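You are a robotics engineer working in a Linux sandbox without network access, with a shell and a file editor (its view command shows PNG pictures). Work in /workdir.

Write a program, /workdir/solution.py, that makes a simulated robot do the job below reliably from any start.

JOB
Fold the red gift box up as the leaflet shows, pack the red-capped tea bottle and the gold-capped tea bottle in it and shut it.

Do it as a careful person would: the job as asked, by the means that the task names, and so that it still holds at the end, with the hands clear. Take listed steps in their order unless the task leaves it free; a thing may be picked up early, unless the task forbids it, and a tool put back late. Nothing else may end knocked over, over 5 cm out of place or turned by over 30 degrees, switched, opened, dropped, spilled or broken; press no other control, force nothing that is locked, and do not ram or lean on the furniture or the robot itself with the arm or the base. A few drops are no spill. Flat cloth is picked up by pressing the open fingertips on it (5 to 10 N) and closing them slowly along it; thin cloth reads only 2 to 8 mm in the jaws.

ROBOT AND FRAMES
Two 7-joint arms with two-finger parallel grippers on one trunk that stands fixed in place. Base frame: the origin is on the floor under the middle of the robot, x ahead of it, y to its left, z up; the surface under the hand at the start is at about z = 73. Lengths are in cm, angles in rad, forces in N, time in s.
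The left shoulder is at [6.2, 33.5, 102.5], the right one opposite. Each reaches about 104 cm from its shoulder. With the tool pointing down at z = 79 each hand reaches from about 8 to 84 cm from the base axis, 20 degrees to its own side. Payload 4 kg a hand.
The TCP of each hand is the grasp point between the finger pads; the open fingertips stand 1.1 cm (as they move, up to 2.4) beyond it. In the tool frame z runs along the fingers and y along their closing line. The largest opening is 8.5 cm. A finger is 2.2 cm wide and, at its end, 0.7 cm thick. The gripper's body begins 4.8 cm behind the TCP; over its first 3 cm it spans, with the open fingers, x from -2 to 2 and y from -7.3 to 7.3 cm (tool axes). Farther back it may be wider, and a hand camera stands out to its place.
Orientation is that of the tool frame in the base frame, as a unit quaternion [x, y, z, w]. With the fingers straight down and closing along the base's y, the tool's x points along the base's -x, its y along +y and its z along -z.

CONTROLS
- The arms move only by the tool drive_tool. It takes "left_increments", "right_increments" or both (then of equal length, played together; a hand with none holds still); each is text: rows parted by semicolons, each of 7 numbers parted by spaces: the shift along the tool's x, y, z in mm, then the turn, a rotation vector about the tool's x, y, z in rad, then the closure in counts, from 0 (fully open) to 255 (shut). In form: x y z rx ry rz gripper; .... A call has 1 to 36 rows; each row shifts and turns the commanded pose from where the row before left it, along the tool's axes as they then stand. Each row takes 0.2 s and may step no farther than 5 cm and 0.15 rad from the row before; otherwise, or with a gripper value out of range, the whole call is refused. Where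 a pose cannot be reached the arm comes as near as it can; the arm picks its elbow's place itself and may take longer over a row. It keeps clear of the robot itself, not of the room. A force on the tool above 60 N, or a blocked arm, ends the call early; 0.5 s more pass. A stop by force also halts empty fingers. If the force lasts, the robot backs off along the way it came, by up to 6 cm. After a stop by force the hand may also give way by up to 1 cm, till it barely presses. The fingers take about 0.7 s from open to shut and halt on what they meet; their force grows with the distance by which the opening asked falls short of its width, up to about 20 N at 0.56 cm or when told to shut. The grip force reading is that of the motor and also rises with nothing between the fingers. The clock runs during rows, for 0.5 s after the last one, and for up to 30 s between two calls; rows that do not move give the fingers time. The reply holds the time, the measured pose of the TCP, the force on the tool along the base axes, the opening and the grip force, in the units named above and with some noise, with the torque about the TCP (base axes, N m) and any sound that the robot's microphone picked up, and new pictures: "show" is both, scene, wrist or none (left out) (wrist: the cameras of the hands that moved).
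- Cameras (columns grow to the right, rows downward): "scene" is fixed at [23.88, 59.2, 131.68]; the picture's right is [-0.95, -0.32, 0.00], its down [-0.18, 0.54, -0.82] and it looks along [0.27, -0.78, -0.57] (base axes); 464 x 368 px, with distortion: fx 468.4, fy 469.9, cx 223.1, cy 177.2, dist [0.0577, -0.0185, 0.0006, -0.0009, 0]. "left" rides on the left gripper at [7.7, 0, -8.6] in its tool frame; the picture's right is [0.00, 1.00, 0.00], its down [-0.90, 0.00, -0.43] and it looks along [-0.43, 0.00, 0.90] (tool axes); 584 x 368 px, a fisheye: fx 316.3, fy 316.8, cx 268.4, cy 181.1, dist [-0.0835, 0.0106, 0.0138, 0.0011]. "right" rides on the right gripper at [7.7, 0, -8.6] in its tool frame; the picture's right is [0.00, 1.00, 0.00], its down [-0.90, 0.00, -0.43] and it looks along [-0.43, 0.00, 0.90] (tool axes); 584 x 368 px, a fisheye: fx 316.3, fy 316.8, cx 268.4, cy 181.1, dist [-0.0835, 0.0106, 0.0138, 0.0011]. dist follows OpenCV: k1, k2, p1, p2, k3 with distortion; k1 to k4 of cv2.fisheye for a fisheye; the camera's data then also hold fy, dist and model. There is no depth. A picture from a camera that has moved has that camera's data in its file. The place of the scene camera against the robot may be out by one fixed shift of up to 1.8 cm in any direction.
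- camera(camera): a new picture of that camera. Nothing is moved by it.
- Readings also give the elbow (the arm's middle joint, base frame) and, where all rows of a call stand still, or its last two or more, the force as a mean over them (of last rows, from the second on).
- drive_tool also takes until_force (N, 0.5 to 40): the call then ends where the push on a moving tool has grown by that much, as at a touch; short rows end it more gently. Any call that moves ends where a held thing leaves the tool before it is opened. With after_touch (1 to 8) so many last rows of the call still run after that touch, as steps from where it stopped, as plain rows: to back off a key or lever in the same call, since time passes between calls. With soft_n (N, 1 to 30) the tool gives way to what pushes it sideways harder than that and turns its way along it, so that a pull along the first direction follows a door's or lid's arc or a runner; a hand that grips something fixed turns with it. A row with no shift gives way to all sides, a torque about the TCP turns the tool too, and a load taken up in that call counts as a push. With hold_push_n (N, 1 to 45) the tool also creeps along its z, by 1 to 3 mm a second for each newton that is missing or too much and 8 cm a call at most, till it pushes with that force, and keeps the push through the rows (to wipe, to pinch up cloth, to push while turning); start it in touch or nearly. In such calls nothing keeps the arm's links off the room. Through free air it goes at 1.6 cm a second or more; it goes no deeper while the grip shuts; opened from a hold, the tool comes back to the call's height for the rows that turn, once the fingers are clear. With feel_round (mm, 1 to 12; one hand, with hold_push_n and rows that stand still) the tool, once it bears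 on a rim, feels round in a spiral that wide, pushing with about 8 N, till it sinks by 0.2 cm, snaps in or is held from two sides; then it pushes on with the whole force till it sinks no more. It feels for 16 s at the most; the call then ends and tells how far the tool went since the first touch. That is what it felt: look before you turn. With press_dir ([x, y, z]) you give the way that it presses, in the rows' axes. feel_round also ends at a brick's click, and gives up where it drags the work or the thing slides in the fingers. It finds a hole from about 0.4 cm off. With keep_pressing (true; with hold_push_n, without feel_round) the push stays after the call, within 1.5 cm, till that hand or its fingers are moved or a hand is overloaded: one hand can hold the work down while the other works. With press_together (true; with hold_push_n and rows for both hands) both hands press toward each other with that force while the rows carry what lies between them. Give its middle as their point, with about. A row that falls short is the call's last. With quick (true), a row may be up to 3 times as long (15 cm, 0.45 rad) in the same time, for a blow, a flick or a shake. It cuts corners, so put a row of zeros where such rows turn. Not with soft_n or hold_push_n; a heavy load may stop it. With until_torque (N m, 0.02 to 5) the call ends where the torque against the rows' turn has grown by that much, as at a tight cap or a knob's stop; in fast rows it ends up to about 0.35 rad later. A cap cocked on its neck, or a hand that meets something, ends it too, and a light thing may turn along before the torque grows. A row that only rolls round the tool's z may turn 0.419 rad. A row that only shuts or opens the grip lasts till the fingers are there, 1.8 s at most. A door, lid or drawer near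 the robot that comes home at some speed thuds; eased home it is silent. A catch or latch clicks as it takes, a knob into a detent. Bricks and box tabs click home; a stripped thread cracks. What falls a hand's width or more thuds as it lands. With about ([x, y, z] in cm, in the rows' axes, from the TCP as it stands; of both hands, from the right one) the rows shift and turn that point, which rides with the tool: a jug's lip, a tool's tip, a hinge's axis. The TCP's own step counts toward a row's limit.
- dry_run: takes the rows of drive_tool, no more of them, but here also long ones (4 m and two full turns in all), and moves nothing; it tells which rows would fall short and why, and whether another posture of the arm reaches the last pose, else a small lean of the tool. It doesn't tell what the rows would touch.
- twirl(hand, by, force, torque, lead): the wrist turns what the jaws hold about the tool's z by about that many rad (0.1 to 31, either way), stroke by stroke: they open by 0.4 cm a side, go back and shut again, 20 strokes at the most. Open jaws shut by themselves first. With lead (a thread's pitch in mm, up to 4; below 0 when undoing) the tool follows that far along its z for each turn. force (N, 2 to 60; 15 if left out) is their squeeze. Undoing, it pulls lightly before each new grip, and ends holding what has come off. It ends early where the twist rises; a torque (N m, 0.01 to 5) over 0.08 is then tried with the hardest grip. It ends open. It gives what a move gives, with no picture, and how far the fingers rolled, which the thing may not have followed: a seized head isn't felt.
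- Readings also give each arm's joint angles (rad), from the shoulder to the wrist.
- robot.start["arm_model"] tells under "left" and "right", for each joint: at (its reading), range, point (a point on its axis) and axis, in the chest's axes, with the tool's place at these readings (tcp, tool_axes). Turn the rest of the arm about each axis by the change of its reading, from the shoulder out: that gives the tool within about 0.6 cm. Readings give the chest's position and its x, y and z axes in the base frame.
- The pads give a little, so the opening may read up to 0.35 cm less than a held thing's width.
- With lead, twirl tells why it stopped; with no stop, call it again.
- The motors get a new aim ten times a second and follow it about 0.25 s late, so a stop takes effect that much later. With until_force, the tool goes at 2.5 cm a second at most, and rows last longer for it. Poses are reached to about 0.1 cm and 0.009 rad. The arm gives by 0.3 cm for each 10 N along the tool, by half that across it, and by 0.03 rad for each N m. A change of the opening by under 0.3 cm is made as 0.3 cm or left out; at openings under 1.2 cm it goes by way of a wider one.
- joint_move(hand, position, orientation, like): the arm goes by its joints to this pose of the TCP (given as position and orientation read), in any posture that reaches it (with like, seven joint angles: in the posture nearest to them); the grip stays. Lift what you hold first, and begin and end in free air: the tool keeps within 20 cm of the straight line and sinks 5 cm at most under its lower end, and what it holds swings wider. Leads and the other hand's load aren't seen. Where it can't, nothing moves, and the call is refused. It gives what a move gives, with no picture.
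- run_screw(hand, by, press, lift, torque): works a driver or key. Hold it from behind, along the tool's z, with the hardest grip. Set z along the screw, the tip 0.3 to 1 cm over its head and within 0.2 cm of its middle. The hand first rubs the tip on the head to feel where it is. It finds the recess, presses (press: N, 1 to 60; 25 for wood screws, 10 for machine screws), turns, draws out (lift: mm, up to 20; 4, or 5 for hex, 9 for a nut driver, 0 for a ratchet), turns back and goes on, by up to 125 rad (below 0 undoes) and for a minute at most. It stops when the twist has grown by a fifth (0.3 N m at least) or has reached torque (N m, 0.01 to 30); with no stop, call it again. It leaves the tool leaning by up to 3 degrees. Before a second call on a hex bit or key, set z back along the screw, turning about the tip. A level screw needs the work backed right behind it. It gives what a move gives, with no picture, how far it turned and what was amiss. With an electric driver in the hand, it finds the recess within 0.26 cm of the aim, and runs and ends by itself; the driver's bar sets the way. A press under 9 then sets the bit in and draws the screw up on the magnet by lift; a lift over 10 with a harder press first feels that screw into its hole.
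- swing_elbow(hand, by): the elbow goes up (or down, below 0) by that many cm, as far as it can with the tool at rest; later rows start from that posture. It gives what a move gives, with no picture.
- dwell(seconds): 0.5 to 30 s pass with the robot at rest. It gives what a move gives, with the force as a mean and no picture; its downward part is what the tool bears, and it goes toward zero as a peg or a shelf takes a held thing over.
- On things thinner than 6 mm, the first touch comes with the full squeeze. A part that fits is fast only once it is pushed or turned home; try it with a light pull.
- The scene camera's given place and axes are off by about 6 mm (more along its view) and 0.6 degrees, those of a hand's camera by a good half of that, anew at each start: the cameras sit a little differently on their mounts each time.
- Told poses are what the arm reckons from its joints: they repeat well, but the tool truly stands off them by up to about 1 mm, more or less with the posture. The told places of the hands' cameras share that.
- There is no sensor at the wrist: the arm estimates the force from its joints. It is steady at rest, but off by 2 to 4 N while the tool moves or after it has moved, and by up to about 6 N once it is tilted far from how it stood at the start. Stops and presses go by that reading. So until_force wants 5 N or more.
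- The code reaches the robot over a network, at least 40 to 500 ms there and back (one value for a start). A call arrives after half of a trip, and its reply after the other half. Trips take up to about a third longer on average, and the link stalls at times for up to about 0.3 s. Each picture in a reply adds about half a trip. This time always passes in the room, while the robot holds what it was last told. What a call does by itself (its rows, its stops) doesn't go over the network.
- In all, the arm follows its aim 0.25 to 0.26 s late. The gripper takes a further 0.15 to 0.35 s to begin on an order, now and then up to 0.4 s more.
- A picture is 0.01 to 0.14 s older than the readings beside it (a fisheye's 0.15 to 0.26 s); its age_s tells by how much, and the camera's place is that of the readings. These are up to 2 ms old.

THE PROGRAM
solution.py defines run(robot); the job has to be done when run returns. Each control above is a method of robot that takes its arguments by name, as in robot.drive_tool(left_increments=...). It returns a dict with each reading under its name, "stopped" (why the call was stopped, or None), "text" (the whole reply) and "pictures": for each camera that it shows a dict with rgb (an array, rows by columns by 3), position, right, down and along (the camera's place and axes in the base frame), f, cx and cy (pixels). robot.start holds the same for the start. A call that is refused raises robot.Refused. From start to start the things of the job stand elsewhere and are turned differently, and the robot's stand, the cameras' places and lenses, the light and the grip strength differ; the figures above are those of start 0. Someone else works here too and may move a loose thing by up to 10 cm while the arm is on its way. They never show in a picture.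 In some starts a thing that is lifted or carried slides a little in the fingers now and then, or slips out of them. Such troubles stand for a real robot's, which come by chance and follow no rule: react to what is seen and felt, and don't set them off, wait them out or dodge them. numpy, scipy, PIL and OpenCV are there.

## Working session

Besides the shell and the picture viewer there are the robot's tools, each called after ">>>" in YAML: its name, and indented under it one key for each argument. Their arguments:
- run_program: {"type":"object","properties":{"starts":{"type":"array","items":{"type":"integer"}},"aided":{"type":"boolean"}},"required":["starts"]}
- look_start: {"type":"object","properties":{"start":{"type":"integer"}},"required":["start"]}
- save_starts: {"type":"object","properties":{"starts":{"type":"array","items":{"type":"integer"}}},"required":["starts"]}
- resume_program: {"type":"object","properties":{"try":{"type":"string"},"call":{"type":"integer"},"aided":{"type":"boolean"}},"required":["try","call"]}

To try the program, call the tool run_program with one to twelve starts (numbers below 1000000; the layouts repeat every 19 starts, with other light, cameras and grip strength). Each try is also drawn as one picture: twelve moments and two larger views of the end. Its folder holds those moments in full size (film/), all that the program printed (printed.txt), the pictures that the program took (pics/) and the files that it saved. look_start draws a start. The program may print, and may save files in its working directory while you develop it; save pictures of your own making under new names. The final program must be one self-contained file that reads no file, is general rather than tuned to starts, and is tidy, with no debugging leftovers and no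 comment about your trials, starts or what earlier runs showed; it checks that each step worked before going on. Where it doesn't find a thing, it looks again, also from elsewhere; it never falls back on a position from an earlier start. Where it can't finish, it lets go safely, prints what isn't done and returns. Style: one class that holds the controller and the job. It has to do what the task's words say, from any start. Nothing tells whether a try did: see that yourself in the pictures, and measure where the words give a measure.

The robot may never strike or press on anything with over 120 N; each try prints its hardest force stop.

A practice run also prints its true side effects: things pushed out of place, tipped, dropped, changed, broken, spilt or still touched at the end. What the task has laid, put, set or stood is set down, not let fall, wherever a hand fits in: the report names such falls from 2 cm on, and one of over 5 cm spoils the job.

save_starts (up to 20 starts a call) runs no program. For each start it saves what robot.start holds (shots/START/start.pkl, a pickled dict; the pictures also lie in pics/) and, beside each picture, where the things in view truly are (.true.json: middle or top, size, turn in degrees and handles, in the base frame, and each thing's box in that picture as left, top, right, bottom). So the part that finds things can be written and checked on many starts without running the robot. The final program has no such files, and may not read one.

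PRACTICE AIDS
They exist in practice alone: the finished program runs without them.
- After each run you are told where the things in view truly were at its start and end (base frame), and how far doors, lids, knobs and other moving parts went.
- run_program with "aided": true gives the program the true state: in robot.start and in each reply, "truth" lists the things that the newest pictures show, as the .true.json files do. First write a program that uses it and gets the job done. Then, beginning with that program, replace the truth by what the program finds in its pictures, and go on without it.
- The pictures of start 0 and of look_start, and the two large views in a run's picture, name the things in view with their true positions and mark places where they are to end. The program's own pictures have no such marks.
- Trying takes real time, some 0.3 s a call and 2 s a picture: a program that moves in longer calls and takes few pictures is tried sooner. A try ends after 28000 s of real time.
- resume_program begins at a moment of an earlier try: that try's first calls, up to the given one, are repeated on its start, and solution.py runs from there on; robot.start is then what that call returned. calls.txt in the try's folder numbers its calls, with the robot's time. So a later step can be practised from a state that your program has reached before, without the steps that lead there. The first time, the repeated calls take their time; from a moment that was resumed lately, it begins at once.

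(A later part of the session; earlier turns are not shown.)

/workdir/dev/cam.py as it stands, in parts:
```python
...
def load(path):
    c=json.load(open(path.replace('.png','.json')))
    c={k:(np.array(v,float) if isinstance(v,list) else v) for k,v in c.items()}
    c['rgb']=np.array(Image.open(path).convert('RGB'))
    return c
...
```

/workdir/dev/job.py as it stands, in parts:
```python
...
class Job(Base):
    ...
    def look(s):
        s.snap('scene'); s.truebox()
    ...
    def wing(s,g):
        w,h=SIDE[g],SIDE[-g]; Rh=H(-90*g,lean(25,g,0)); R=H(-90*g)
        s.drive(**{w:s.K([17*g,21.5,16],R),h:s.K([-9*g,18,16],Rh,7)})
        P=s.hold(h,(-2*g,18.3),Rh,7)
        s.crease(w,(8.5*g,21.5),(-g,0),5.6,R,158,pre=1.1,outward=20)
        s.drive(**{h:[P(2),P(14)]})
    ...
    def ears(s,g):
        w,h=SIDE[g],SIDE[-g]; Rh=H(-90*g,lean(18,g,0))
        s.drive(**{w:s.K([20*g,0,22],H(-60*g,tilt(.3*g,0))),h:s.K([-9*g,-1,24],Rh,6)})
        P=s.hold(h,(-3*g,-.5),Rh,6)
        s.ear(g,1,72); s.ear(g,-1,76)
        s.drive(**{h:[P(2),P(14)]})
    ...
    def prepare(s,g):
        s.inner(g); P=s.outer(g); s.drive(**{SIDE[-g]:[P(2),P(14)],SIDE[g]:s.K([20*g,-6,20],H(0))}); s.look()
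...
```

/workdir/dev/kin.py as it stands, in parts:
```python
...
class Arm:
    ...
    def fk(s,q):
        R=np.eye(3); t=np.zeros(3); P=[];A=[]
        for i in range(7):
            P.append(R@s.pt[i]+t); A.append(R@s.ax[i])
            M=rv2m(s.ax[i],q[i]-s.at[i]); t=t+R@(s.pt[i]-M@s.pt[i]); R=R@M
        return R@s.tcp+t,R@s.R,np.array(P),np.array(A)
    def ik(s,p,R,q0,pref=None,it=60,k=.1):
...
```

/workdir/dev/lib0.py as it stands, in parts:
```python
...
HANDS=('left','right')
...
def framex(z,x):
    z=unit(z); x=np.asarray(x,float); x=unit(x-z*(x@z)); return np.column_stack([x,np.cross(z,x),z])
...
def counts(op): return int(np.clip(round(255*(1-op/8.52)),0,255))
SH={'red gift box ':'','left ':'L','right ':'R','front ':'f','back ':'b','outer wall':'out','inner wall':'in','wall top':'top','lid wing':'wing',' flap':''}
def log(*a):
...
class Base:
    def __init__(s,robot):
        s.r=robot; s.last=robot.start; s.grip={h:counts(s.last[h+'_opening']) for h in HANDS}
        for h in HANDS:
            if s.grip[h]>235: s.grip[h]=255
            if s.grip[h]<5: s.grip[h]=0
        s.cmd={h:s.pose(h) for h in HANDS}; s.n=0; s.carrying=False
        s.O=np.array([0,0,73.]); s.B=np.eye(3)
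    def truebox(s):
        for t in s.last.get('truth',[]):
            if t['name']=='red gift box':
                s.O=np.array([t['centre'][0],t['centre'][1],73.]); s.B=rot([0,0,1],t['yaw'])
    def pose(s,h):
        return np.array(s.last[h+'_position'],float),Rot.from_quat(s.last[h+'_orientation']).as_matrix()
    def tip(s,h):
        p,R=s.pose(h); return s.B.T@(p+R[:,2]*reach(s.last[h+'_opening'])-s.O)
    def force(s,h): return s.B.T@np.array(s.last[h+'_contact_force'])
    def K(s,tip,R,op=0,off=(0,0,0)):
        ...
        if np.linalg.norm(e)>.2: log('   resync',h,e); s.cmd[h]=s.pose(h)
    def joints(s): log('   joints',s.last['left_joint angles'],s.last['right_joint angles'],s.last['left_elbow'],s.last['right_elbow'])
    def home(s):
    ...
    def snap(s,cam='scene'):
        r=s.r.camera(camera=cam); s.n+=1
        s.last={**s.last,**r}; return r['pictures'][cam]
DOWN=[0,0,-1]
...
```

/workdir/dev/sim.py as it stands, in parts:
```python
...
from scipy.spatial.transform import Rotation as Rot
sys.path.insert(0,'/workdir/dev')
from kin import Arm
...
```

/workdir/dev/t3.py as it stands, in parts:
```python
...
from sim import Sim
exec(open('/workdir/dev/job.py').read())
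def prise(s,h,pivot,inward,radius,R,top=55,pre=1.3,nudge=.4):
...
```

```bash
cd /workdir; cat > dev/post.py <<'E'
"""kinematic replay of the job's steps: posture margins only"""
import sys,pickle; sys.path.insert(0,'/workdir/dev')
import lib0; from lib0 import *; lib0.log=lambda *a:None; log=lib0.log
from kin import Arm
exec(open('/workdir/dev/job.py').read())
st=pickle.load(open('/workdir/shots/5/start.pkl','rb'))
class Kin:
    def __init__(s,box):
        s.arm={h:Arm(st,h) for h in HANDS}; s.box=box; s.q={h:np.array(st[h+'_joint angles']) for h in HANDS}; s.g={h:0 for h in HANDS}
        s.cmd={h:(np.array(st[h+'_position']),Rot.from_quat(st[h+'_orientation']).as_matrix()) for h in HANDS}; s.start=s.reply(); s.tr={h:[] for h in HANDS}
    def reply(s):
        r={'stopped':None,'clock':0,'text':'click click','pictures':{'scene':None},'truth':[{'name':'red gift box','centre':[*s.box[:2],73],'yaw':s.box[2],'tilt':0}]}
        for h in HANDS:
            r[h+'_position']=list(s.cmd[h][0]); r[h+'_orientation']=list(Rot.from_matrix(s.cmd[h][1]).as_quat()); r[h+'_opening']=8.52*(1-s.g[h]/255); r[h+'_contact_force']=[0,0,0]; r[h+'_joint angles']=s.q[h]; r[h+'_elbow']=0
        return r
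    def camera(s,camera): return s.reply()
    def dwell(s,seconds): return s.reply()
    def joint_move(s,hand,position,orientation,like):
        p,R=np.array(position),Rot.from_quat(orientation).as_matrix(); A=s.arm[hand]
        q,e=A.ik(p,R,like,pref=np.array(like),it=150); s.q[hand],e=A.ik(p,R,q); s.cmd[hand]=(p,R); return s.reply()
    def drive_tool(s,left_increments=None,right_increments=None,**kw):
        for h,t in zip(HANDS,(left_increments,right_increments)):
            for r in (t.split(';') if t else []):
                r=np.array(r.split(),float); p,R=s.cmd[h]; s.cmd[h]=(p+R@r[:3]/10,R@Rot.from_rotvec(r[3:6]).as_matrix()); s.g[h]=r[6]
                s.q[h],e=s.arm[h].ik(*s.cmd[h],s.q[h],it=15); P=s.arm[h].fk(s.q[h])[2]; s.tr[h].append(np.r_[s.q[h],P[3],P[5],e])
        return s.reply()
    def report(s,tag):
        for h in HANDS:
            if s.tr[h]:
                T=np.array(s.tr[h]); s.tr[h]=[]
                print('%-8s %s j2 %.2f..%.2f j4<%.2f j6 %.2f..%.2f |j5|<%.1f j7 %.1f..%.1f elbow x>%.0f |y| %.0f..%.0f z>%.0f wrist x>%.0f r>%.0f z>%.0f err %.1f'%(tag,h[0],T[:,1].min(),T[:,1].max(),T[:,3].max(),T[:,5].min(),T[:,5].max(),abs(T[:,4]).max(),T[:,6].min(),T[:,6].max(),T[:,7].min(),abs(T[:,8]).min(),abs(T[:,8]).max(),T[:,9].min(),T[:,10].min(),np.hypot(T[:,10],T[:,11]).min(),T[:,12].min(),T[:,13].max()))
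def reset(j,like):
    for h,sg in (('left',1),('right',-1)):
        R=framex(DOWN,[1,0,0]); p=np.array([45,30*sg,105.])
        j.last=j.r.joint_move(hand=h,position=list(p),orientation=list(Rot.from_matrix(R).as_quat()),like=like); j.cmd[h]=(p,R)
exec(open(sys.argv[1]).read())
E
cat > /tmp/b.py <<'E'
for like in ([-.2,.4,-.4,1.5,.15,1.3,-.5],[-.9,1.0,-1.2,1.6,.9,1.3,-.5]):
    r=Kin((50,0,-90)); j=Job(r); j.truebox(); reset(j,like); print(np.round(r.q['right'],2),r.arm['right'].fk(r.q['right'])[2][3])
    for tag,f,box in (('tuck',j.tuck,(38,6,-90)),('wing-',lambda:j.wing(-1),(38,6,-90)),('wing+',lambda:j.wing(1),(38,6,-90)),('back',j.back,(38,6,-90)),('ears+',lambda:j.ears(1),0),('ears-',lambda:j.ears(-1),0),('prep+',lambda:j.prepare(1),0),('first',j.first,0),('prep-',lambda:j.prepare(-1),0),('second',j.second,0)):
        r.box=box or (50,0,-90); j.look(); reset(j,like); f(); r.report(tag)
E
python3 dev/post.py /tmp/b.py
```

```text
[-0.29  0.24 -0.46  1.6   0.11  1.33 -0.19] [ 15.12 -36.3  143.43]
tuck     l j2 0.33..1.30 j4<1.55 j6 1.15..1.63 |j5|<0.3 j7 -0.5..-0.2 elbow x>19 |y| 23..37 z>114 wrist x>48 r>56 z>105 err 0.0
tuck     r j2 0.20..0.95 j4<1.91 j6 0.45..1.21 |j5|<1.3 j7 -2.0..-0.3 elbow x>14 |y| 10..35 z>127 wrist x>30 r>30 z>100 err 0.0
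wing-    l j2 0.27..0.93 j4<1.59 j6 0.70..1.30 |j5|<0.1 j7 -1.9..-0.3 elbow x>17 |y| 25..36 z>128 wrist x>46 r>55 z>106 err 0.0
wing-    r j2 0.28..1.12 j4<1.60 j6 0.56..1.29 |j5|<0.4 j7 -0.1..1.0 elbow x>17 |y| 31..39 z>121 wrist x>46 r>54 z>102 err 0.0
wing+    l j2 0.27..1.07 j4<1.60 j6 0.53..1.29 |j5|<0.3 j7 -0.1..1.2 elbow x>16 |y| 37..46 z>123 wrist x>46 r>55 z>102 err 0.0
wing+    r j2 0.28..0.99 j4<1.59 j6 0.72..1.30 |j5|<0.2 j7 -2.1..-0.4 elbow x>17 |y| 18..36 z>126 wrist x>46 r>54 z>106 err 0.0
back     l j2 0.25..1.11 j4<2.25 j6 -0.12..1.49 |j5|<0.5 j7 -2.8..-0.2 elbow x>3 |y| 5..38 z>122 wrist x>27 r>28 z>108 err 0.0
back     r j2 0.22..1.25 j4<2.28 j6 -0.06..1.28 |j5|<1.0 j7 -0.2..1.1 elbow x>14 |y| 36..55 z>116 wrist x>37 r>49 z>96 err 0.0
ears+    l j2 0.26..0.95 j4<1.73 j6 0.44..1.31 |j5|<0.4 j7 -0.1..1.0 elbow x>16 |y| 31..39 z>127 wrist x>45 r>51 z>103 err 0.0
ears+    r j2 0.25..1.15 j4<2.45 j6 -0.26..1.36 |j5|<0.8 j7 -1.1..-0.2 elbow x>16 |y| 33..44 z>120 wrist x>30 r>39 z>101 err 0.0
ears-    l j2 0.25..1.15 j4<2.45 j6 -0.26..1.36 |j5|<0.8 j7 -1.1..-0.2 elbow x>16 |y| 33..44 z>120 wrist x>30 r>39 z>101 err 0.0
ears-    r j2 0.26..0.95 j4<1.73 j6 0.44..1.31 |j5|<0.4 j7 -0.1..1.0 elbow x>16 |y| 31..39 z>127 wrist x>45 r>51 z>103 err 0.0
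prep+    l j2 0.25..1.06 j4<1.72 j6 0.51..1.31 |j5|<0.6 j7 -2.4..0.8 elbow x>16 |y| 9..42 z>123 wrist x>44 r>44 z>103 err 0.0
prep+    r j2 0.25..0.97 j4<1.86 j6 0.51..1.30 |j5|<0.3 j7 -2.1..-0.3 elbow x>16 |y| 23..52 z>127 wrist x>44 r>48 z>103 err 0.0
first    l j2 0.25..1.68 j4<1.92 j6 0.43..1.30 |j5|<0.3 j7 -0.0..2.2 elbow x>16 |y| 37..66 z>98 wrist x>45 r>55 z>86 err 0.0
first    r j2 0.12..0.99 j4<2.38 j6 -0.99..1.26 |j5|<3.1 j7 -3.1..2.8 elbow x>3 |y| 0..50 z>126 wrist x>18 r>18 z>99 err 0.7
prep-    l j2 0.25..0.97 j4<1.86 j6 0.51..1.30 |j5|<0.3 j7 -2.1..-0.3 elbow x>16 |y| 23..52 z>126 wrist x>44 r>48 z>103 err 0.0
prep-    r j2 0.25..1.06 j4<1.72 j6 0.51..1.31 |j5|<0.6 j7 -2.4..0.8 elbow x>16 |y| 9..42 z>123 wrist x>44 r>44 z>103 err 0.0
second   l j2 0.30..1.10 j4<2.35 j6 -1.23..1.22 |j5|<2.4 j7 -0.1..2.1 elbow x>17 |y| 25..55 z>122 wrist x>26 r>27 z>99 err 0.0
second   r j2 0.26..0.70 j4<1.80 j6 0.58..1.29 |j5|<0.3 j7 -1.7..-0.3 elbow x>16 |y| 31..36 z>135 wrist x>45 r>54 z>110 err 0.0
[-0.81  0.59 -1.47  1.58  0.59  1.5  -0.69] [ 21.15 -50.4  137.69]
tuck     l j2 0.65..1.40 j4<1.54 j6 1.35..1.73 |j5|<1.0 j7 -0.8..-0.5 elbow x>25 |y| 26..50 z>110 wrist x>48 r>56 z>105 err 0.0
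tuck     r j2 0.48..1.08 j4<1.90 j6 0.86..1.39 |j5|<1.6 j7 -2.0..-0.8 elbow x>21 |y| 18..49 z>123 wrist x>30 r>30 z>100 err 0.0
wing-    l j2 0.60..1.09 j4<1.57 j6 0.77..1.47 |j5|<0.7 j7 -2.3..-0.8 elbow x>22 |y| 35..50 z>122 wrist x>46 r>55 z>106 err 0.0
wing-    r j2 0.65..1.47 j4<1.58 j6 0.96..1.48 |j5|<1.3 j7 -0.6..0.4 elbow x>23 |y| 39..51 z>107 wrist x>46 r>54 z>102 err 0.0
wing+    l j2 0.65..1.50 j4<1.59 j6 1.01..1.48 |j5|<1.3 j7 -0.6..0.6 elbow x>23 |y| 50..55 z>106 wrist x>46 r>55 z>102 err 0.0
wing+    r j2 0.59..1.13 j4<1.57 j6 0.79..1.47 |j5|<0.7 j7 -2.4..-0.8 elbow x>23 |y| 26..49 z>121 wrist x>46 r>54 z>106 err 0.0
back     l j2 0.28..1.13 j4<2.25 j6 -0.13..1.51 |j5|<1.1 j7 -3.1..-0.3 elbow x>3 |y| 4..49 z>121 wrist x>27 r>28 z>108 err 0.4
back     r j2 0.61..1.20 j4<2.27 j6 -0.05..1.44 |j5|<0.9 j7 -0.8..-0.7 elbow x>21 |y| 51..66 z>118 wrist x>37 r>49 z>96 err 0.0
ears+    l j2 0.63..1.37 j4<1.72 j6 0.98..1.50 |j5|<1.4 j7 -0.6..0.4 elbow x>23 |y| 43..51 z>111 wrist x>45 r>51 z>103 err 0.0
ears+    r j2 0.46..1.36 j4<2.47 j6 -0.42..1.47 |j5|<1.5 j7 -2.2..-0.6 elbow x>21 |y| 24..57 z>112 wrist x>30 r>39 z>101 err 0.0
ears-    l j2 0.46..1.36 j4<2.47 j6 -0.42..1.47 |j5|<1.5 j7 -2.2..-0.6 elbow x>21 |y| 24..57 z>112 wrist x>30 r>39 z>101 err 0.0
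ears-    r j2 0.63..1.38 j4<1.72 j6 0.98..1.50 |j5|<1.4 j7 -0.6..0.4 elbow x>23 |y| 43..51 z>111 wrist x>45 r>51 z>103 err 0.0
prep+    l j2 0.59..1.36 j4<1.71 j6 0.98..1.49 |j5|<1.3 j7 -2.7..0.3 elbow x>22 |y| 15..49 z>112 wrist x>44 r>44 z>103 err 0.0
prep+    r j2 0.57..1.19 j4<1.85 j6 0.56..1.46 |j5|<0.8 j7 -2.5..-0.8 elbow x>21 |y| 32..60 z>119 wrist x>44 r>48 z>103 err 0.0
first    l j2 0.64..2.20 j4<1.92 j6 0.76..1.48 |j5|<1.1 j7 -0.6..1.0 elbow x>22 |y| 52..67 z>78 wrist x>45 r>55 z>86 err 0.0
first    r j2 0.22..1.28 j4<2.37 j6 -1.01..1.43 |j5|<2.9 j7 -2.8..2.6 elbow x>15 |y| 10..64 z>115 wrist x>18 r>18 z>99 err 0.0
prep-    l j2 0.57..1.19 j4<1.85 j6 0.56..1.46 |j5|<0.8 j7 -2.5..-0.8 elbow x>21 |y| 32..60 z>119 wrist x>44 r>48 z>103 err 0.0
prep-    r j2 0.59..1.36 j4<1.71 j6 0.98..1.49 |j5|<1.3 j7 -2.7..0.3 elbow x>22 |y| 15..49 z>112 wrist x>44 r>44 z>103 err 0.0
second   l j2 0.50..1.45 j4<2.38 j6 -0.67..1.38 |j5|<0.9 j7 -0.8..0.2 elbow x>12 |y| 6..67 z>108 wrist x>26 r>27 z>99 err 0.0
second   r j2 0.59..0.84 j4<1.78 j6 0.59..1.45 |j5|<0.6 j7 -2.2..-0.8 elbow x>22 |y| 40..50 z>131 wrist x>45 r>54 z>110 err 0.0
```

```bash
cd /workdir; ls dev runs | head -100; cat dev/lib0.py; cat dev/r.py; cat dev/mk.sh; cat dev/last.sh
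```

```text
dev:
cam.py
crease.py
e1.py
job.py
kin.py
last.sh
lay.py
lib0.py
mk.sh
mont.py
post.py
r.py
sim.py
st_back.pkl
t1.py
t2.py
t3.py

runs:
002_start0
003_start2
004_start2
005_start2
006_start2
007_start2
008_start2
009_start2
010_start2
011_start13
012_start13
013_start6
014_start13
015_start13
016_start13
017_start13
018_start2
019_start2
020_start12
020_start2
020_start21
020_start40
020_start7
021_start5
022_start5
023_start5
024_start5
025_start5
026_start5
027_start5
028_start5
029_start5
030_start5
031_start5
032_start5
033_start5
034_start5
035_start5
036_start5
037_start5
038_start5
039_start5
040_start5
import numpy as np, cv2, time, re
from scipy.spatial.transform import Rotation as Rot
np.set_printoptions(precision=2,suppress=True,linewidth=200)
HANDS=('left','right')
def unit(v): v=np.asarray(v,float); return v/np.linalg.norm(v)
def frame(z,y):
    z=unit(z); y=np.asarray(y,float); y=unit(y-z*(y@z)); return np.column_stack([np.cross(y,z),y,z])
def framex(z,x):
    z=unit(z); x=np.asarray(x,float); x=unit(x-z*(x@z)); return np.column_stack([x,np.cross(z,x),z])
def rot(ax,deg): return Rot.from_rotvec(unit(ax)*np.radians(deg)).as_matrix()
def reach(op): return 1.1-4.4+np.sqrt(5.75**2-(op/2-0.56)**2)
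def counts(op): return int(np.clip(round(255*(1-op/8.52)),0,255))
SH={'red gift box ':'','left ':'L','right ':'R','front ':'f','back ':'b','outer wall':'out','inner wall':'in','wall top':'top','lid wing':'wing',' flap':''}
def log(*a):
    with open('log.txt','a') as f: print(*a,file=f)
class Base:
    def __init__(s,robot):
        s.r=robot; s.last=robot.start; s.grip={h:counts(s.last[h+'_opening']) for h in HANDS}
        for h in HANDS:
            if s.grip[h]>235: s.grip[h]=255
            if s.grip[h]<5: s.grip[h]=0
        s.cmd={h:s.pose(h) for h in HANDS}; s.n=0; s.carrying=False
        s.O=np.array([0,0,73.]); s.B=np.eye(3)
    def truebox(s):
        for t in s.last.get('truth',[]):
            if t['name']=='red gift box':
                s.O=np.array([t['centre'][0],t['centre'][1],73.]); s.B=rot([0,0,1],t['yaw'])
    def pose(s,h):
        return np.array(s.last[h+'_position'],float),Rot.from_quat(s.last[h+'_orientation']).as_matrix()
    def tip(s,h):
        p,R=s.pose(h); return s.B.T@(p+R[:,2]*reach(s.last[h+'_opening'])-s.O)
    def force(s,h): return s.B.T@np.array(s.last[h+'_contact_force'])
    def K(s,tip,R,op=0,off=(0,0,0)):
        """key: fingertip middle (plus off, tool axes) at tip, box frame"""
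        Rw=s.B@R; return (s.O+s.B@np.asarray(tip,float)-Rw@(np.array(off,float)+[0,0,reach(op)]),Rw,counts(op))
    def drive(s,left=None,right=None,step=4,turn=.14,still=0,**kw):
        keys={h:k for h,k in zip(HANDS,(left,right)) if k is not None}
        keys={h:(k if isinstance(k,list) else [k]) for h,k in keys.items()}
        m=max(len(k) for k in keys.values()); cur={h:s.cmd[h] for h in keys}; dense={h:[] for h in keys}
        for i in range(m):
            tg={h:k[min(i,len(k)-1)] for h,k in keys.items()}; n=1
            for h in keys:
                fine=[between(h,cur[h][1],tg[h][1],t) for t in np.linspace(0,1,9)]
                swing=8*max(Rot.from_matrix(a.T@b).magnitude() for a,b in zip(fine,fine[1:]))
                n=max(n,int(np.ceil(np.linalg.norm(tg[h][0]-cur[h][0])/step-1e-6)),int(np.ceil(swing/turn-1e-6)))
            for h in keys:
                for j in range(1,n+1):
                    dense[h].append((cur[h][0]+(tg[h][0]-cur[h][0])*j/n,between(h,cur[h][1],tg[h][1],j/n),tg[h][2]))
                cur[h]=tg[h][:2]
        for h in keys: dense[h]+=[dense[h][-1]]*still
        N=len(dense[h]); i=0
        while i<N:
            args={}
            for h in keys:
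                p,R=s.origin(h); rows=[]
                for q,Q,g in dense[h][i:i+36]:
                    rows.append(' '.join('%.4f'%v for v in list(R.T@(q-p)*10)+list(Rot.from_matrix(R.T@Q).as_rotvec()))+' %d'%g); p,R=q,Q
                args[h+'_increments']='; '.join(rows); s.cmd[h]=(p,R); s.grip[h]=g
            k=dict(kw)
            if i+36<N: k.pop('show',None)
            s.last=s.r.drive_tool(**args,**k); s.n+=1; i+=36
            lost='left the tool' in (s.last['stopped'] or '')
            for l in s.last['text'].split('\n'):
                if not l.startswith(('left_','right_','clock','chest','left joints allow','right joints allow','stops so far')) and not (lost and not s.carrying): log('   !',l[:250])
            if s.last['stopped']:
                for h in HANDS: s.cmd[h]=s.pose(h)
            if 'out of reach' in s.last['text']: s.say('ABORT'); s.joints(); raise SystemError('reach')
            if lost and not s.carrying:
                row=i-36+int(re.search(r'row (\d+)',s.last['text']).group(1))-1
                return s.drive(**{h:dense[h][row:] for h in keys},step=step,turn=turn,**kw)
            if s.last['stopped']: break
        return s.last
    def origin(s,h): return s.cmd[h]
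    def sync(s,h):
        e=s.pose(h)[0]-s.cmd[h][0]
        if np.linalg.norm(e)>.2: log('   resync',h,e); s.cmd[h]=s.pose(h)
    def joints(s): log('   joints',s.last['left_joint angles'],s.last['right_joint angles'],s.last['left_elbow'],s.last['right_elbow'])
    def home(s):
        for h,sg in (('left',1),('right',-1)):
            R=framex(DOWN,[1,0,0]); p=np.array([45,30*sg,105.])
            s.last=s.r.joint_move(hand=h,position=list(p),orientation=list(Rot.from_matrix(R).as_quat()),like=[-.2,.4,-.4,1.5,.15,1.3,-.5]); s.n+=1
            s.cmd[h]=(p,R); s.say('home',[h])
        s.joints()
    def angles(s):
        out=[]; seen=s.__dict__.setdefault('seen',{})
        for t in s.last.get('truth',[]):
            n=t['name']
            if 'now' in t and 'gift' in n:
                for a,b in SH.items(): n=n.replace(a,b)
                if abs(t['now']-seen.get(n,0))>(0.4 if abs(t['now'])<5 else .9): out.append(('%s=%.0f' if abs(t['now'])>10 else '%s=%.1f')%(n,t['now'])); seen[n]=t['now']
            elif n=='red gift box':
                x='@%.1f,%.1f,%.0f%s'%(*t['centre'][:2],t['yaw'],' t%.0f'%t['tilt'] if t['tilt']>.5 else '')
                if x!=seen.get('box'): out.append(x); seen['box']=x
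        return ' '.join(sorted(out))
    def say(s,tag='',hands=HANDS):
        log('[%d %.0fs]'%(s.n,s.last['clock']),tag,' '.join('%s(%.1f %.1f %.1f) F(%.0f %.0f %.0f)%s'%(h[0].upper(),*s.tip(h),*s.force(h),' o%.1f'%s.last[h+'_opening'] if .1<s.last[h+'_opening']<8.3 else '') for h in hands),'|',s.angles())
    def snap(s,cam='scene'):
        r=s.r.camera(camera=cam); s.n+=1
        s.last={**s.last,**r}; return r['pictures'][cam]
DOWN=[0,0,-1]

def H(psi,z=DOWN):
    """tool x heading psi (deg, from +v towards -u), then leaned so that the fingers point along z"""
    R=rot([0,0,1],psi)@framex(DOWN,[0,1,0]); z=unit(z); ax=np.cross(DOWN,z)
    if np.linalg.norm(ax)<1e-9: return R
    return rot(ax,np.degrees(np.arccos(-z[2])))@R
def lean(deg,u,v):
    d=unit([u,v,0]); return d*np.sin(np.radians(deg))+np.array(DOWN)*np.cos(np.radians(deg))
def between(h,A,B,t):
    """orientation part of the way from A to B; the camera never swings through the wrist's stop"""
    mid=-60 if h=='right' else -120
    def heading(R):
        x=H(0,R[:,2]).T@R[:,0]; return mid+(np.degrees(np.arctan2(-x[1],x[0]))-mid+180)%360-180
    return H((1-t)*heading(A)+t*heading(B),(1-t)*A[:,2]+t*B[:,2])
def run(robot):
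    j=Job(robot); j.look(); j.say('start'); j.first(); j.prepare(-1); j.second()
#!/bin/bash
cd /workdir; cat dev/lib0.py dev/job.py dev/r.py > solution.py; python3 -m py_compile solution.py
#!/bin/bash
d=$(ls -d /workdir/runs/* | tail -${1:-1}); for x in $d; do echo "== $x"; cat $x/log.txt | cut -c1-${2:-260}; done; date
```

```bash
cd /workdir; cat dev/job.py
```

```text
MID=.14
X,Y,Z=np.eye(3)
SIDE={1:'right',-1:'left'}
def hinge(P,pivot,axis,deg):
    """fold the point P[0] and the directions P[1:]"""
    M=rot(axis,deg); P=np.array(P,float)@M.T; P[0]+=np.array(pivot)-M@pivot; return P
def tips(op): return np.array([(a*1.1,b*(op/2+.72),0) for a in(-1,1) for b in(-1,1)]+[(a*.7,b*(op/2+1.3),-.55) for a in(-1,1) for b in(-1,1)])
def wrap(a): return (a+180)%360-180
def tilt(u,v):
    """direction of the fingers when the hand stands off by u, v for each cm of height"""
    return unit([-u,-v,-1])
class Job(Base):
    def shot(s,tag='',views=None):
        if type(s.r).__name__=='Sim': s.r.snap(tag,views)
    def wait(s,t): s.last=s.r.dwell(seconds=t); s.n+=1
    def look(s):
        s.snap('scene'); s.truebox()
    def yaw(s): return np.degrees(np.arctan2(s.B[1,0],s.B[0,0]))
    def touch(s,p,n,R,press=0):
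        """shut fingertips against the face through p with outward normal n"""
        return s.K(p+n*(-(tips(0)@R.T@n).min()-press),R)
    def rest(s,h):
        g=1 if h=='right' else -1
        return (np.array([45,-30*g,105.]),framex(DOWN,[1,0,0]),255)
    def up(s,h,z=22):
        p,R=s.cmd[h]; return (np.array([p[0],p[1],max(p[2],73+z)]),R,s.grip[h])
    def hold(s,h,at,R,op,push=1.6,via=()):
        low=-(tips(op)@R.T)[:,2].min()
        P=lambda z:s.K([*at,.28+low+z],R,op)
        s.drive(**{h:[*via,P(12),P(1.5)]},still=1); s.drive(**{h:P(-push)},step=.6,still=1); s.say('hold',[h])
        return P
    def prise(s,h,pivot,inward,radius,R,top=55,pre=1.3,nudge=.4):
        """raise a flap by its free edge"""
        pivot=np.array([*pivot,MID]); d=np.array([*inward,0.]); axis=np.cross(Z,d)
        def key(a,pre,dz=0):
            edge=pivot+rot(axis,a)@(-d*radius-Z*MID)
            return s.K(edge+d*(pre-1.1)+Z*dz,R)
        first=np.degrees(nudge/radius)
        s.drive(**{h:[key(0,-1.3,8),key(0,-1.3,1)]},still=1)
        s.drive(**{h:[key(0,-1.2,.3),key(0,-1,-.15),key(0,pre-.3,-.12)]},step=.5,still=2)
        s.drive(**{h:key(first,pre-.3)},step=.3,still=2); s.say('nudge',[h])
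        s.drive(**{h:key(first,-1)},step=1,still=1); s.say('off',[h])
        s.drive(**{h:[key(0,-1,-.15),key(0,pre,-.12)]},step=.5,still=2); s.say('push',[h])
        for lo,hi in ((0,top/2),(top/2,top)):
            s.drive(**{h:[key(a,pre) for a in np.linspace(lo,hi,7)[1:]]},step=.4,still=1); s.say('lift%d'%hi,[h])
    def flap(s,pivot,inward,R,r,outward=0):
        """keys for shut fingers on the outside of a flap that is hinged on the table"""
        pivot=np.array([*pivot,MID]); d=np.array([*inward,0.]); axis=np.cross(Z,d)
        return lambda a:s.touch(*hinge([pivot-d*r-Z*MID,-Z],pivot,axis,a),rot(axis,-outward*np.clip((a-85)/50,0,1))@R,.2)
    def crease(s,w,pivot,inward,radius,R,top,pre=1.3,outward=0):
        s.prise(w,pivot,inward,radius,R,pre=pre); s.shot('55')
        key=s.flap(pivot,inward,R,radius-1.4,outward)
        s.drive(**{w:[key(a) for a in np.linspace(85,top,7)]},step=.7); s.wait(6); s.say('over',[w]); s.shot('over')
        out=np.array(pivot)-np.array(inward)*(radius-1)
        s.drive(**{w:[key(a) for a in np.linspace(top,80,5)[1:]]+[s.K([*out,6],R),s.K([*out,14],R)]},step=2); s.say('rest',[w])
    def front(s,g):
        w,h=SIDE[g],SIDE[-g]; Rh=H(0,lean(25,0,-1)); R=H(0); U=5*g
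        s.drive(**{h:s.K([0,1.5,20],Rh,8.5),w:s.K([U+6*g,-16,22],R)})
        P=s.hold(h,(0,1.5),Rh,8.5)
        s.crease(w,(U,-6.7),(0,1),6.65,R,136)
        s.drive(**{w:s.K([U+6*g,-13,20],R)}); s.drive(**{h:[P(2),P(20),s.rest(h)]}); s.say('front done')
    def tuck(s):
        Rh=H(0,lean(30,0,1)); R=H(0); U=-4
        s.drive(left=s.K([U-8,30,14],R),right=s.K([8,8,20],Rh,8.5))
        P=s.hold('right',(2.5,18.3),Rh,8.5)
        s.crease('left',(U,26.45),(0,-1),6.05,R,175,outward=20)
        s.drive(left=s.K([-16,26,18],R),right=[P(2),P(14)])
    def wing(s,g):
        w,h=SIDE[g],SIDE[-g]; Rh=H(-90*g,lean(25,g,0)); R=H(-90*g)
        s.drive(**{w:s.K([17*g,21.5,16],R),h:s.K([-9*g,18,16],Rh,7)})
        P=s.hold(h,(-2*g,18.3),Rh,7)
        s.crease(w,(8.5*g,21.5),(-g,0),5.6,R,158,pre=1.1,outward=20)
        s.drive(**{h:[P(2),P(14)]})
    def carry(s,h,x,y,yaw):
        """slide the box by its front wall"""
        g=1 if h=='right' else -1; O0,y0=s.O.copy(),s.yaw(); turn=wrap(yaw-y0)
        psi=min((90,-90),key=lambda p:max(abs(wrap(y0+t+90+p-35*g)) for t in (0,turn)))
        R=H(psi,lean(8,0,1)); K=lambda r,op:s.K(hinge([(5*g,-6.7-r,MID)],(0,-6.7,MID),-X,82)[0],R,op)
        s.drive(**{h:[K(16,4),K(8,4),K(3,4)]},still=1); s.drive(**{h:K(3,0)}); s.say('grip',[h])
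        path=[]
        for t in np.linspace(0,1,9)[1:]:
            s.O=O0+t*(np.array([x,y,73])-O0); s.B=rot(Z,y0+t*turn); path.append(K(3,0))
        s.drive(**{h:path},step=1.5,turn=.06,still=1); s.say('moved',[h])
        s.drive(**{h:K(3,4)}); s.drive(**{h:K(16,4)}); s.look(); s.say('free',[h])
    def back(s):
        U=-2; Rh=H(0,lean(45,-1,0)); fold=lambda P,a:hinge(P,(0,6.7,MID),X,a)
        def grip(a,op,r=2.6):
            p=fold([(U,26.45,MID)],a)[0]; t=rot(X,8+.72*a)
            return s.K(p+t@Z*r,t@H(90),op)
        s.drive(left=grip(0,4,14),right=s.K([18,-1,18],Rh))
        s.drive(left=[grip(0,4,8),grip(0,4)],still=1); s.drive(left=grip(0,0)); s.say('grip',['left']); s.shot('grip')
        P=s.hold('right',(14,0),Rh,0)
        for lo,hi in ((0,25),(25,60)):
            s.drive(left=[grip(a,0) for a in np.linspace(lo,hi,6)[1:]],step=1.5,still=1); s.say('lift',['left'])
        s.shot('lifted'); s.wait(3)
        s.drive(left=[grip(a,0) for a in (45,35,28)],step=2,still=1); s.drive(left=grip(28,4)); s.drive(left=grip(28,4,12)); s.say('let go',['left'])
        R=H(0); key=lambda a,r:s.touch(*fold([(U,6.7+r,0),-Z],a),R,0)
        s.drive(left=[s.K([U,24,22],R),s.K([U,28,18],R),s.K([U,28,2],R)]); s.shot('behind')
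        edge=lambda a:s.K(fold([(U,26.6,0)],a)[0]+[0,.8,-3],R)
        s.drive(left=[edge(a) for a in (15,22,30,42,55,70,85)],step=1.5,still=1); s.say('85',['left']); s.shot('85')
        s.drive(left=[key(a,r) for a,r in ((105,17),(120,15),(130,12),(136,9))],step=1.5); s.wait(6); s.say('over',['left']); s.shot('over')
        s.drive(left=[key(a,r) for a,r in ((130,12),(120,15),(105,17),(90,17))]+[edge(70),edge(62)],step=2.5); s.say('back',['left'])
        s.drive(left=s.K([-22,18,24],R),right=[P(2),s.K([22,-1,18],Rh)]); s.drive(left=s.rest('left')); s.say('back done'); s.shot('done')
    def thing(s,name):
        return np.array([t['centre'] for t in s.last['truth'] if t['name']==name][0])
    def park(s,h,at,to):
        g=1 if h=='right' else -1
        def key(p,z,op):
            d=np.array(p[:2])-[6,-33.5*g]; R=H(-90,lean(np.clip((np.linalg.norm(d)-55)*1.5,0,45),1,0))
            return (np.array([p[0],p[1],73+14.3+z])-R[:,2]*0.6,R,counts(op))
        s.drive(**{h:[key(at,12,8.5),key(at,5,8.5),key(at,0,8.5)]},still=1); s.drive(**{h:key(at,0,0)}); s.say('cap',[h])
        a=key(at,0,0); b=lambda z,op=0:(a[0]+[*(np.array(to)-at[:2]),z],a[1],counts(op))
        s.drive(**{h:[(a[0]+[0,0,.8],*a[1:]),b(.8)]},step=2,still=2); s.say('carried',[h])
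        s.drive(**{h:b(0)},step=.4,still=1); s.drive(**{h:b(0,8.5)}); s.drive(**{h:b(14,8.5)})
    def ear(s,g,e,wall,top=153):
        w=SIDE[g]
        def key(a,off=0,up=0):
            p,n=hinge([(g*(9.3+4.8),e*(6.7+2.3),0),-Z],(g*9.3,0,MID),np.cross(Z,[-g,0,0]),a)
            p,n=hinge([p,n],(0,e*6.7,MID),np.cross(Z,[0,-e,0]),wall)
            at=lambda *v:np.interp(a,[0,90,155],v)
            R=H(-g*at(0,80,100 if e>0 else 80),tilt(g*at(.35,.65,.85),e*at(.22,.05,-.22)))
            return s.touch(p+Z*up,n,R,.1-off)
        s.drive(**{w:[key(0,5,10),key(0,4,0),key(0,2,0)]},still=1); s.shot('start')
        s.drive(**{w:[key(a) for a in np.linspace(0,90,7)]},step=.8); s.say('90',[w]); s.shot('90')
        s.drive(**{w:[key(a) for a in np.linspace(90,top,6)[1:]]},step=.8); s.wait(6); s.say('over',[w]); s.shot('over')
        s.drive(**{w:[key(a) for a in np.linspace(top,85,5)[1:]]+[key(80,2),key(80,4,9)]},step=2); s.say('rest',[w])
    def ears(s,g):
        w,h=SIDE[g],SIDE[-g]; Rh=H(-90*g,lean(18,g,0))
        s.drive(**{w:s.K([20*g,0,22],H(-60*g,tilt(.3*g,0))),h:s.K([-9*g,-1,24],Rh,6)})
        P=s.hold(h,(-3*g,-.5),Rh,6)
        s.ear(g,1,72); s.ear(g,-1,76)
        s.drive(**{h:[P(2),P(14)]})
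    def inner(s,g):
        w,h=SIDE[g],SIDE[-g]; Rh=H(90*g,lean(3,g,0)); R=H(-90*g)
        s.drive(**{w:s.K([27*g,0,16],R),h:[s.K([-2*g,-6,24],H(0),7),s.K([10*g,-2,16],Rh,7)]})
        P=s.hold(h,(11.9*g,0),Rh,7); s.joints()
        pivot=(16.6*g,0); s.prise(w,pivot,(-g,0),6.95,R,top=40); s.shot('40')
        key=lambda a:s.touch(*hinge([(g*22.1,0,0),-Z],(*pivot,MID),-g*Y,a),H(-90*g,lean(np.interp(a,[40,60,90,110],[0,15,35,42]),-g,0)),.2)
        s.drive(**{w:[key(a) for a in (60,75,90,100,112)]},step=.7); s.wait(5); s.say('over',[w]); s.shot('over')
        s.drive(**{w:[key(90),key(60),s.K([26*g,0,5],R),s.K([28*g,0,16],R)]},step=2); s.say('rest',[w])
        s.drive(**{h:[P(2),P(14)]})
    def outer(s,g):
        w,h=SIDE[g],SIDE[-g]; Rh=H(-90*g,lean(18,g,0)); R=H(-90*g)
        s.drive(**{h:[s.K([0,-6,24],H(0),6),s.K([-9*g,-2,24],Rh,6)]})
        P=s.hold(h,(-3.5*g,0),Rh,5)
        key=lambda a:s.touch(*hinge([(g*21.8,0,0),-Z],(16.6*g,0,.14+.35*a/180),-g*Y,a),H(-90*g,lean(15,-g,0)),.2)
        s.drive(**{w:[s.K([25*g,0,4],R),key(50)]},still=1)
        s.drive(**{w:[key(a) for a in np.linspace(70,170,7)]},step=.8); s.wait(6); s.say('over',[w]); s.shot('over')
        s.drive(**{w:[key(a) for a in (150,125,100,85)]+[s.K([19.5*g,0,3],R)]},step=2); s.say('rest',[w])
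        fold=lambda P,a:hinge(P,(9.62*g,0,MID),-g*Y,a)
        edge=lambda a,pre:s.K(fold([(16.85*g,0,0)],a)[0]+g*(1.1-pre)*X,R)
        s.drive(**{w:[edge(0,-1),edge(0,.9)]},step=.5,still=2); s.say('push',[w])
        s.drive(**{w:[edge(a,1) for a in (8,16,24,32,42)]},step=.4,still=1); s.say('42',[w]); s.shot('42')
        arc=lambda a:s.K(fold([(16.2*g,0,0)],a)[0]+g*.6*X,R)
        s.drive(**{w:[arc(a) for a in (52,60,68,74)]},step=.5); s.wait(5); s.say('up',[w]); s.shot('up')
        s.drive(**{w:[arc(60),edge(45,0),s.K([21*g,0,5],R),s.K([25*g,0,9],R)]},step=1.5); s.say('rest',[w])
        return P
    def brace(s):
        """hold back and front wall upright by the left ears"""
        R=rot(Z,5)@H(-90,lean(78,1,0)); op=6.3; off=(-1.1,-op/2,-2); Rr=H(0,tilt(.5,-.25))
        key=lambda v,z,roll=10,u=-9.5:s.K([u,v,z],rot(X,-roll)@R,op,off)
        s.drive(left=[s.K([-18,-2,20],H(-90,lean(40,1,0)),op),key(5,11,10,-16),key(6,8,10,-13),key(6,7.9)],right=s.K([6,-14,16],Rr),still=1); s.shot('above')
        s.drive(left=[key(6,6.9),key(4.6,6.6),key(3.25,6.1),key(3.25,5.6)],step=.3,still=1); s.say('back',['left']); s.shot('back')
        push=s.flap((-6,-6.7),(0,1),Rr,5.3)
        s.drive(right=[s.K([0,-14,14],Rr),push(50)],still=1); s.drive(right=[push(70),push(91)],step=.5,still=1); s.say('front',['right']); s.shot('front')
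        s.drive(left=key(3.25,5.1,0),turn=.04,still=2); s.say('brace',['left']); s.shot('brace')
        s.drive(right=[push(60),s.K([6,-14,16],Rr)]); s.look(); s.say('braced')
        p,Q,g=s.cmd['left']+(s.grip['left'],)
        return lambda:s.drive(left=[(p+[0,0,4.5],Q,g),s.K([-18,-2,20],H(-90,lean(40,1,0)),op)])
    def flip(s,h,top=95):
        """fold the lid back"""
        def key(a,off=0):
            p,n=hinge([(0,6.56,12.8),-Y],(0,6.7,6.85),-X,a)
            return s.touch(p,n,H(0,lean(np.interp(a,[0,top],[62,15]),0,1)),.1-off)
        s.drive(**{h:[s.K([8,-10,20],H(0,lean(40,0,1))),key(0,8),key(0,1.5)]},still=1); s.shot('lid')
        for lo,hi in ((0,25),(25,55),(55,top)):
            s.drive(**{h:[key(a) for a in np.linspace(lo,hi,4)]},step=.8,until_force=18); s.say('flip%d'%hi,[h]); s.shot('flip')
            if s.last['stopped']: break
        s.wait(6); s.say('over',[h])
        s.drive(**{h:[key(a) for a in np.linspace(hi,30,5)]+[key(30,6),s.K([14,-6,20],H(0,lean(30,0,1)))]},step=2); s.say('rest',[h]); s.shot('rest')
    def roll(s,g,back=38):
        w=SIDE[g]; V=.5; fold=lambda P,a:hinge(P,(9.62*g,0,MID),-g*Y,a)
        def key(u,z,t,op,b=0):
            return s.K([g*u,V,z],rot(X,b*back)@H(0,lean(t,-g,0)),op,off=(0,g*op/2,0))
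        def wall(a,r,t,b=0):
            p=fold([(g*(9.62+r),0,0)],a)[0]; return key(g*p[0],p[2],t,8.5,b)
        def both(a,r,z,b):
            top=np.interp(a,[135,180],[0,75]); ridge=hinge([(9.62,0,7.54)],(9.62,0,6.85),-Y,top)[0]
            p=hinge([ridge-Z*r,-X],ridge,Y,180-a); q=p[0]+p[1]*MID
            d=np.array([9.72-q[0],(q[2]-z)/np.cos(np.radians(b*back))]); return key(9.72,z,np.degrees(np.arctan2(d[1],d[0])),np.linalg.norm(d),b)
        s.drive(**{w:[key(26,16,30,8.5),key(26,7,45,8.5),key(19,3.6,50,8.5),wall(45,5.4,50)]},still=1); s.say('open',[w]); s.shot('open')
        s.drive(**{w:[wall(*a) for a in ((60,5.2,50,.15),(75,5,48,.3),(89,4.6,45,.5))]},step=.7,still=1); s.say('90',[w]); s.shot('90'); s.joints()
        for a in ((90,4.8,4.6,.7),(105,4.8,4.3,.8),(120,4.6,4,.9),(135,4.4,3.8,1),(150,4.2,3.6,1),(170,4,3.2,1)):
            s.drive(**{w:both(*a)},step=.5,turn=.08,still=2,until_force=30); s.say('roll%d'%a[0],[w])
            if a[0] in(120,150): s.shot('roll%d'%a[0])
        s.latch(g)
    def astride(s,g,z,op,u=9.28): return s.K([u*g,.5,z],rot(X,38)@H(0),op)
    def latch(s,g):
        w=SIDE[g]; K=lambda *a:s.astride(g,*a); clicks=0
        def do(tag,keys,**kw):
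            r=s.drive(**{w:keys},**{'step':.3,'still':3,**kw}); s.say(tag,[w]); return r
        do('squeeze',K(3,0),step=.5); do('pull',K(1.6,0))
        do('open',K(1.6,3)); do('crease',K(0,3)); s.wait(4); do('ease',K(2.8,3),step=1)
        do('squeeze',K(2.8,0)); do('pull',K(1.2,0)); do('out',K(1.2,0,10)); do('loose',K(1.2,1.6,10.2))
        for z in (.6,.2,-.2,-.5,-.8,-1.1):
            r=do('press%.1f'%z,K(z,1.6,10.2)); clicks+=r['text'].count('click')
            if clicks>1 or r['stopped']: break
        s.drive(**{w:K(2.8,1.6,9.3)},step=1); do('open',K(2.8,4))
        s.drive(**{w:[s.K([9.28*g,-4,9],rot(X,38)@H(0),4),s.K([20*g,-4,18],H(0),4)]}); s.say('done',[w]); s.sync(w)
        if clicks<2: raise SystemError('no click')
    def prepare(s,g):
        s.inner(g); P=s.outer(g); s.drive(**{SIDE[-g]:[P(2),P(14)],SIDE[g]:s.K([20*g,-6,20],H(0))}); s.look()
    def first(s):
        off=s.brace(); s.flip('right'); s.look(); s.roll(1); off(); s.sync('left'); s.look(); s.say('first side')
    def second(s):
        R=H(-90,lean(20,-1,0)); P=lambda z:s.K([9.3,0,7+z],R)
        s.drive(right=[P(10),P(1.5)],still=1); s.drive(right=P(-1),step=.6,still=1); s.say('hold',['right'])
        s.roll(-1); s.drive(right=[P(2),P(12)]); s.look(); s.say('second side')
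```

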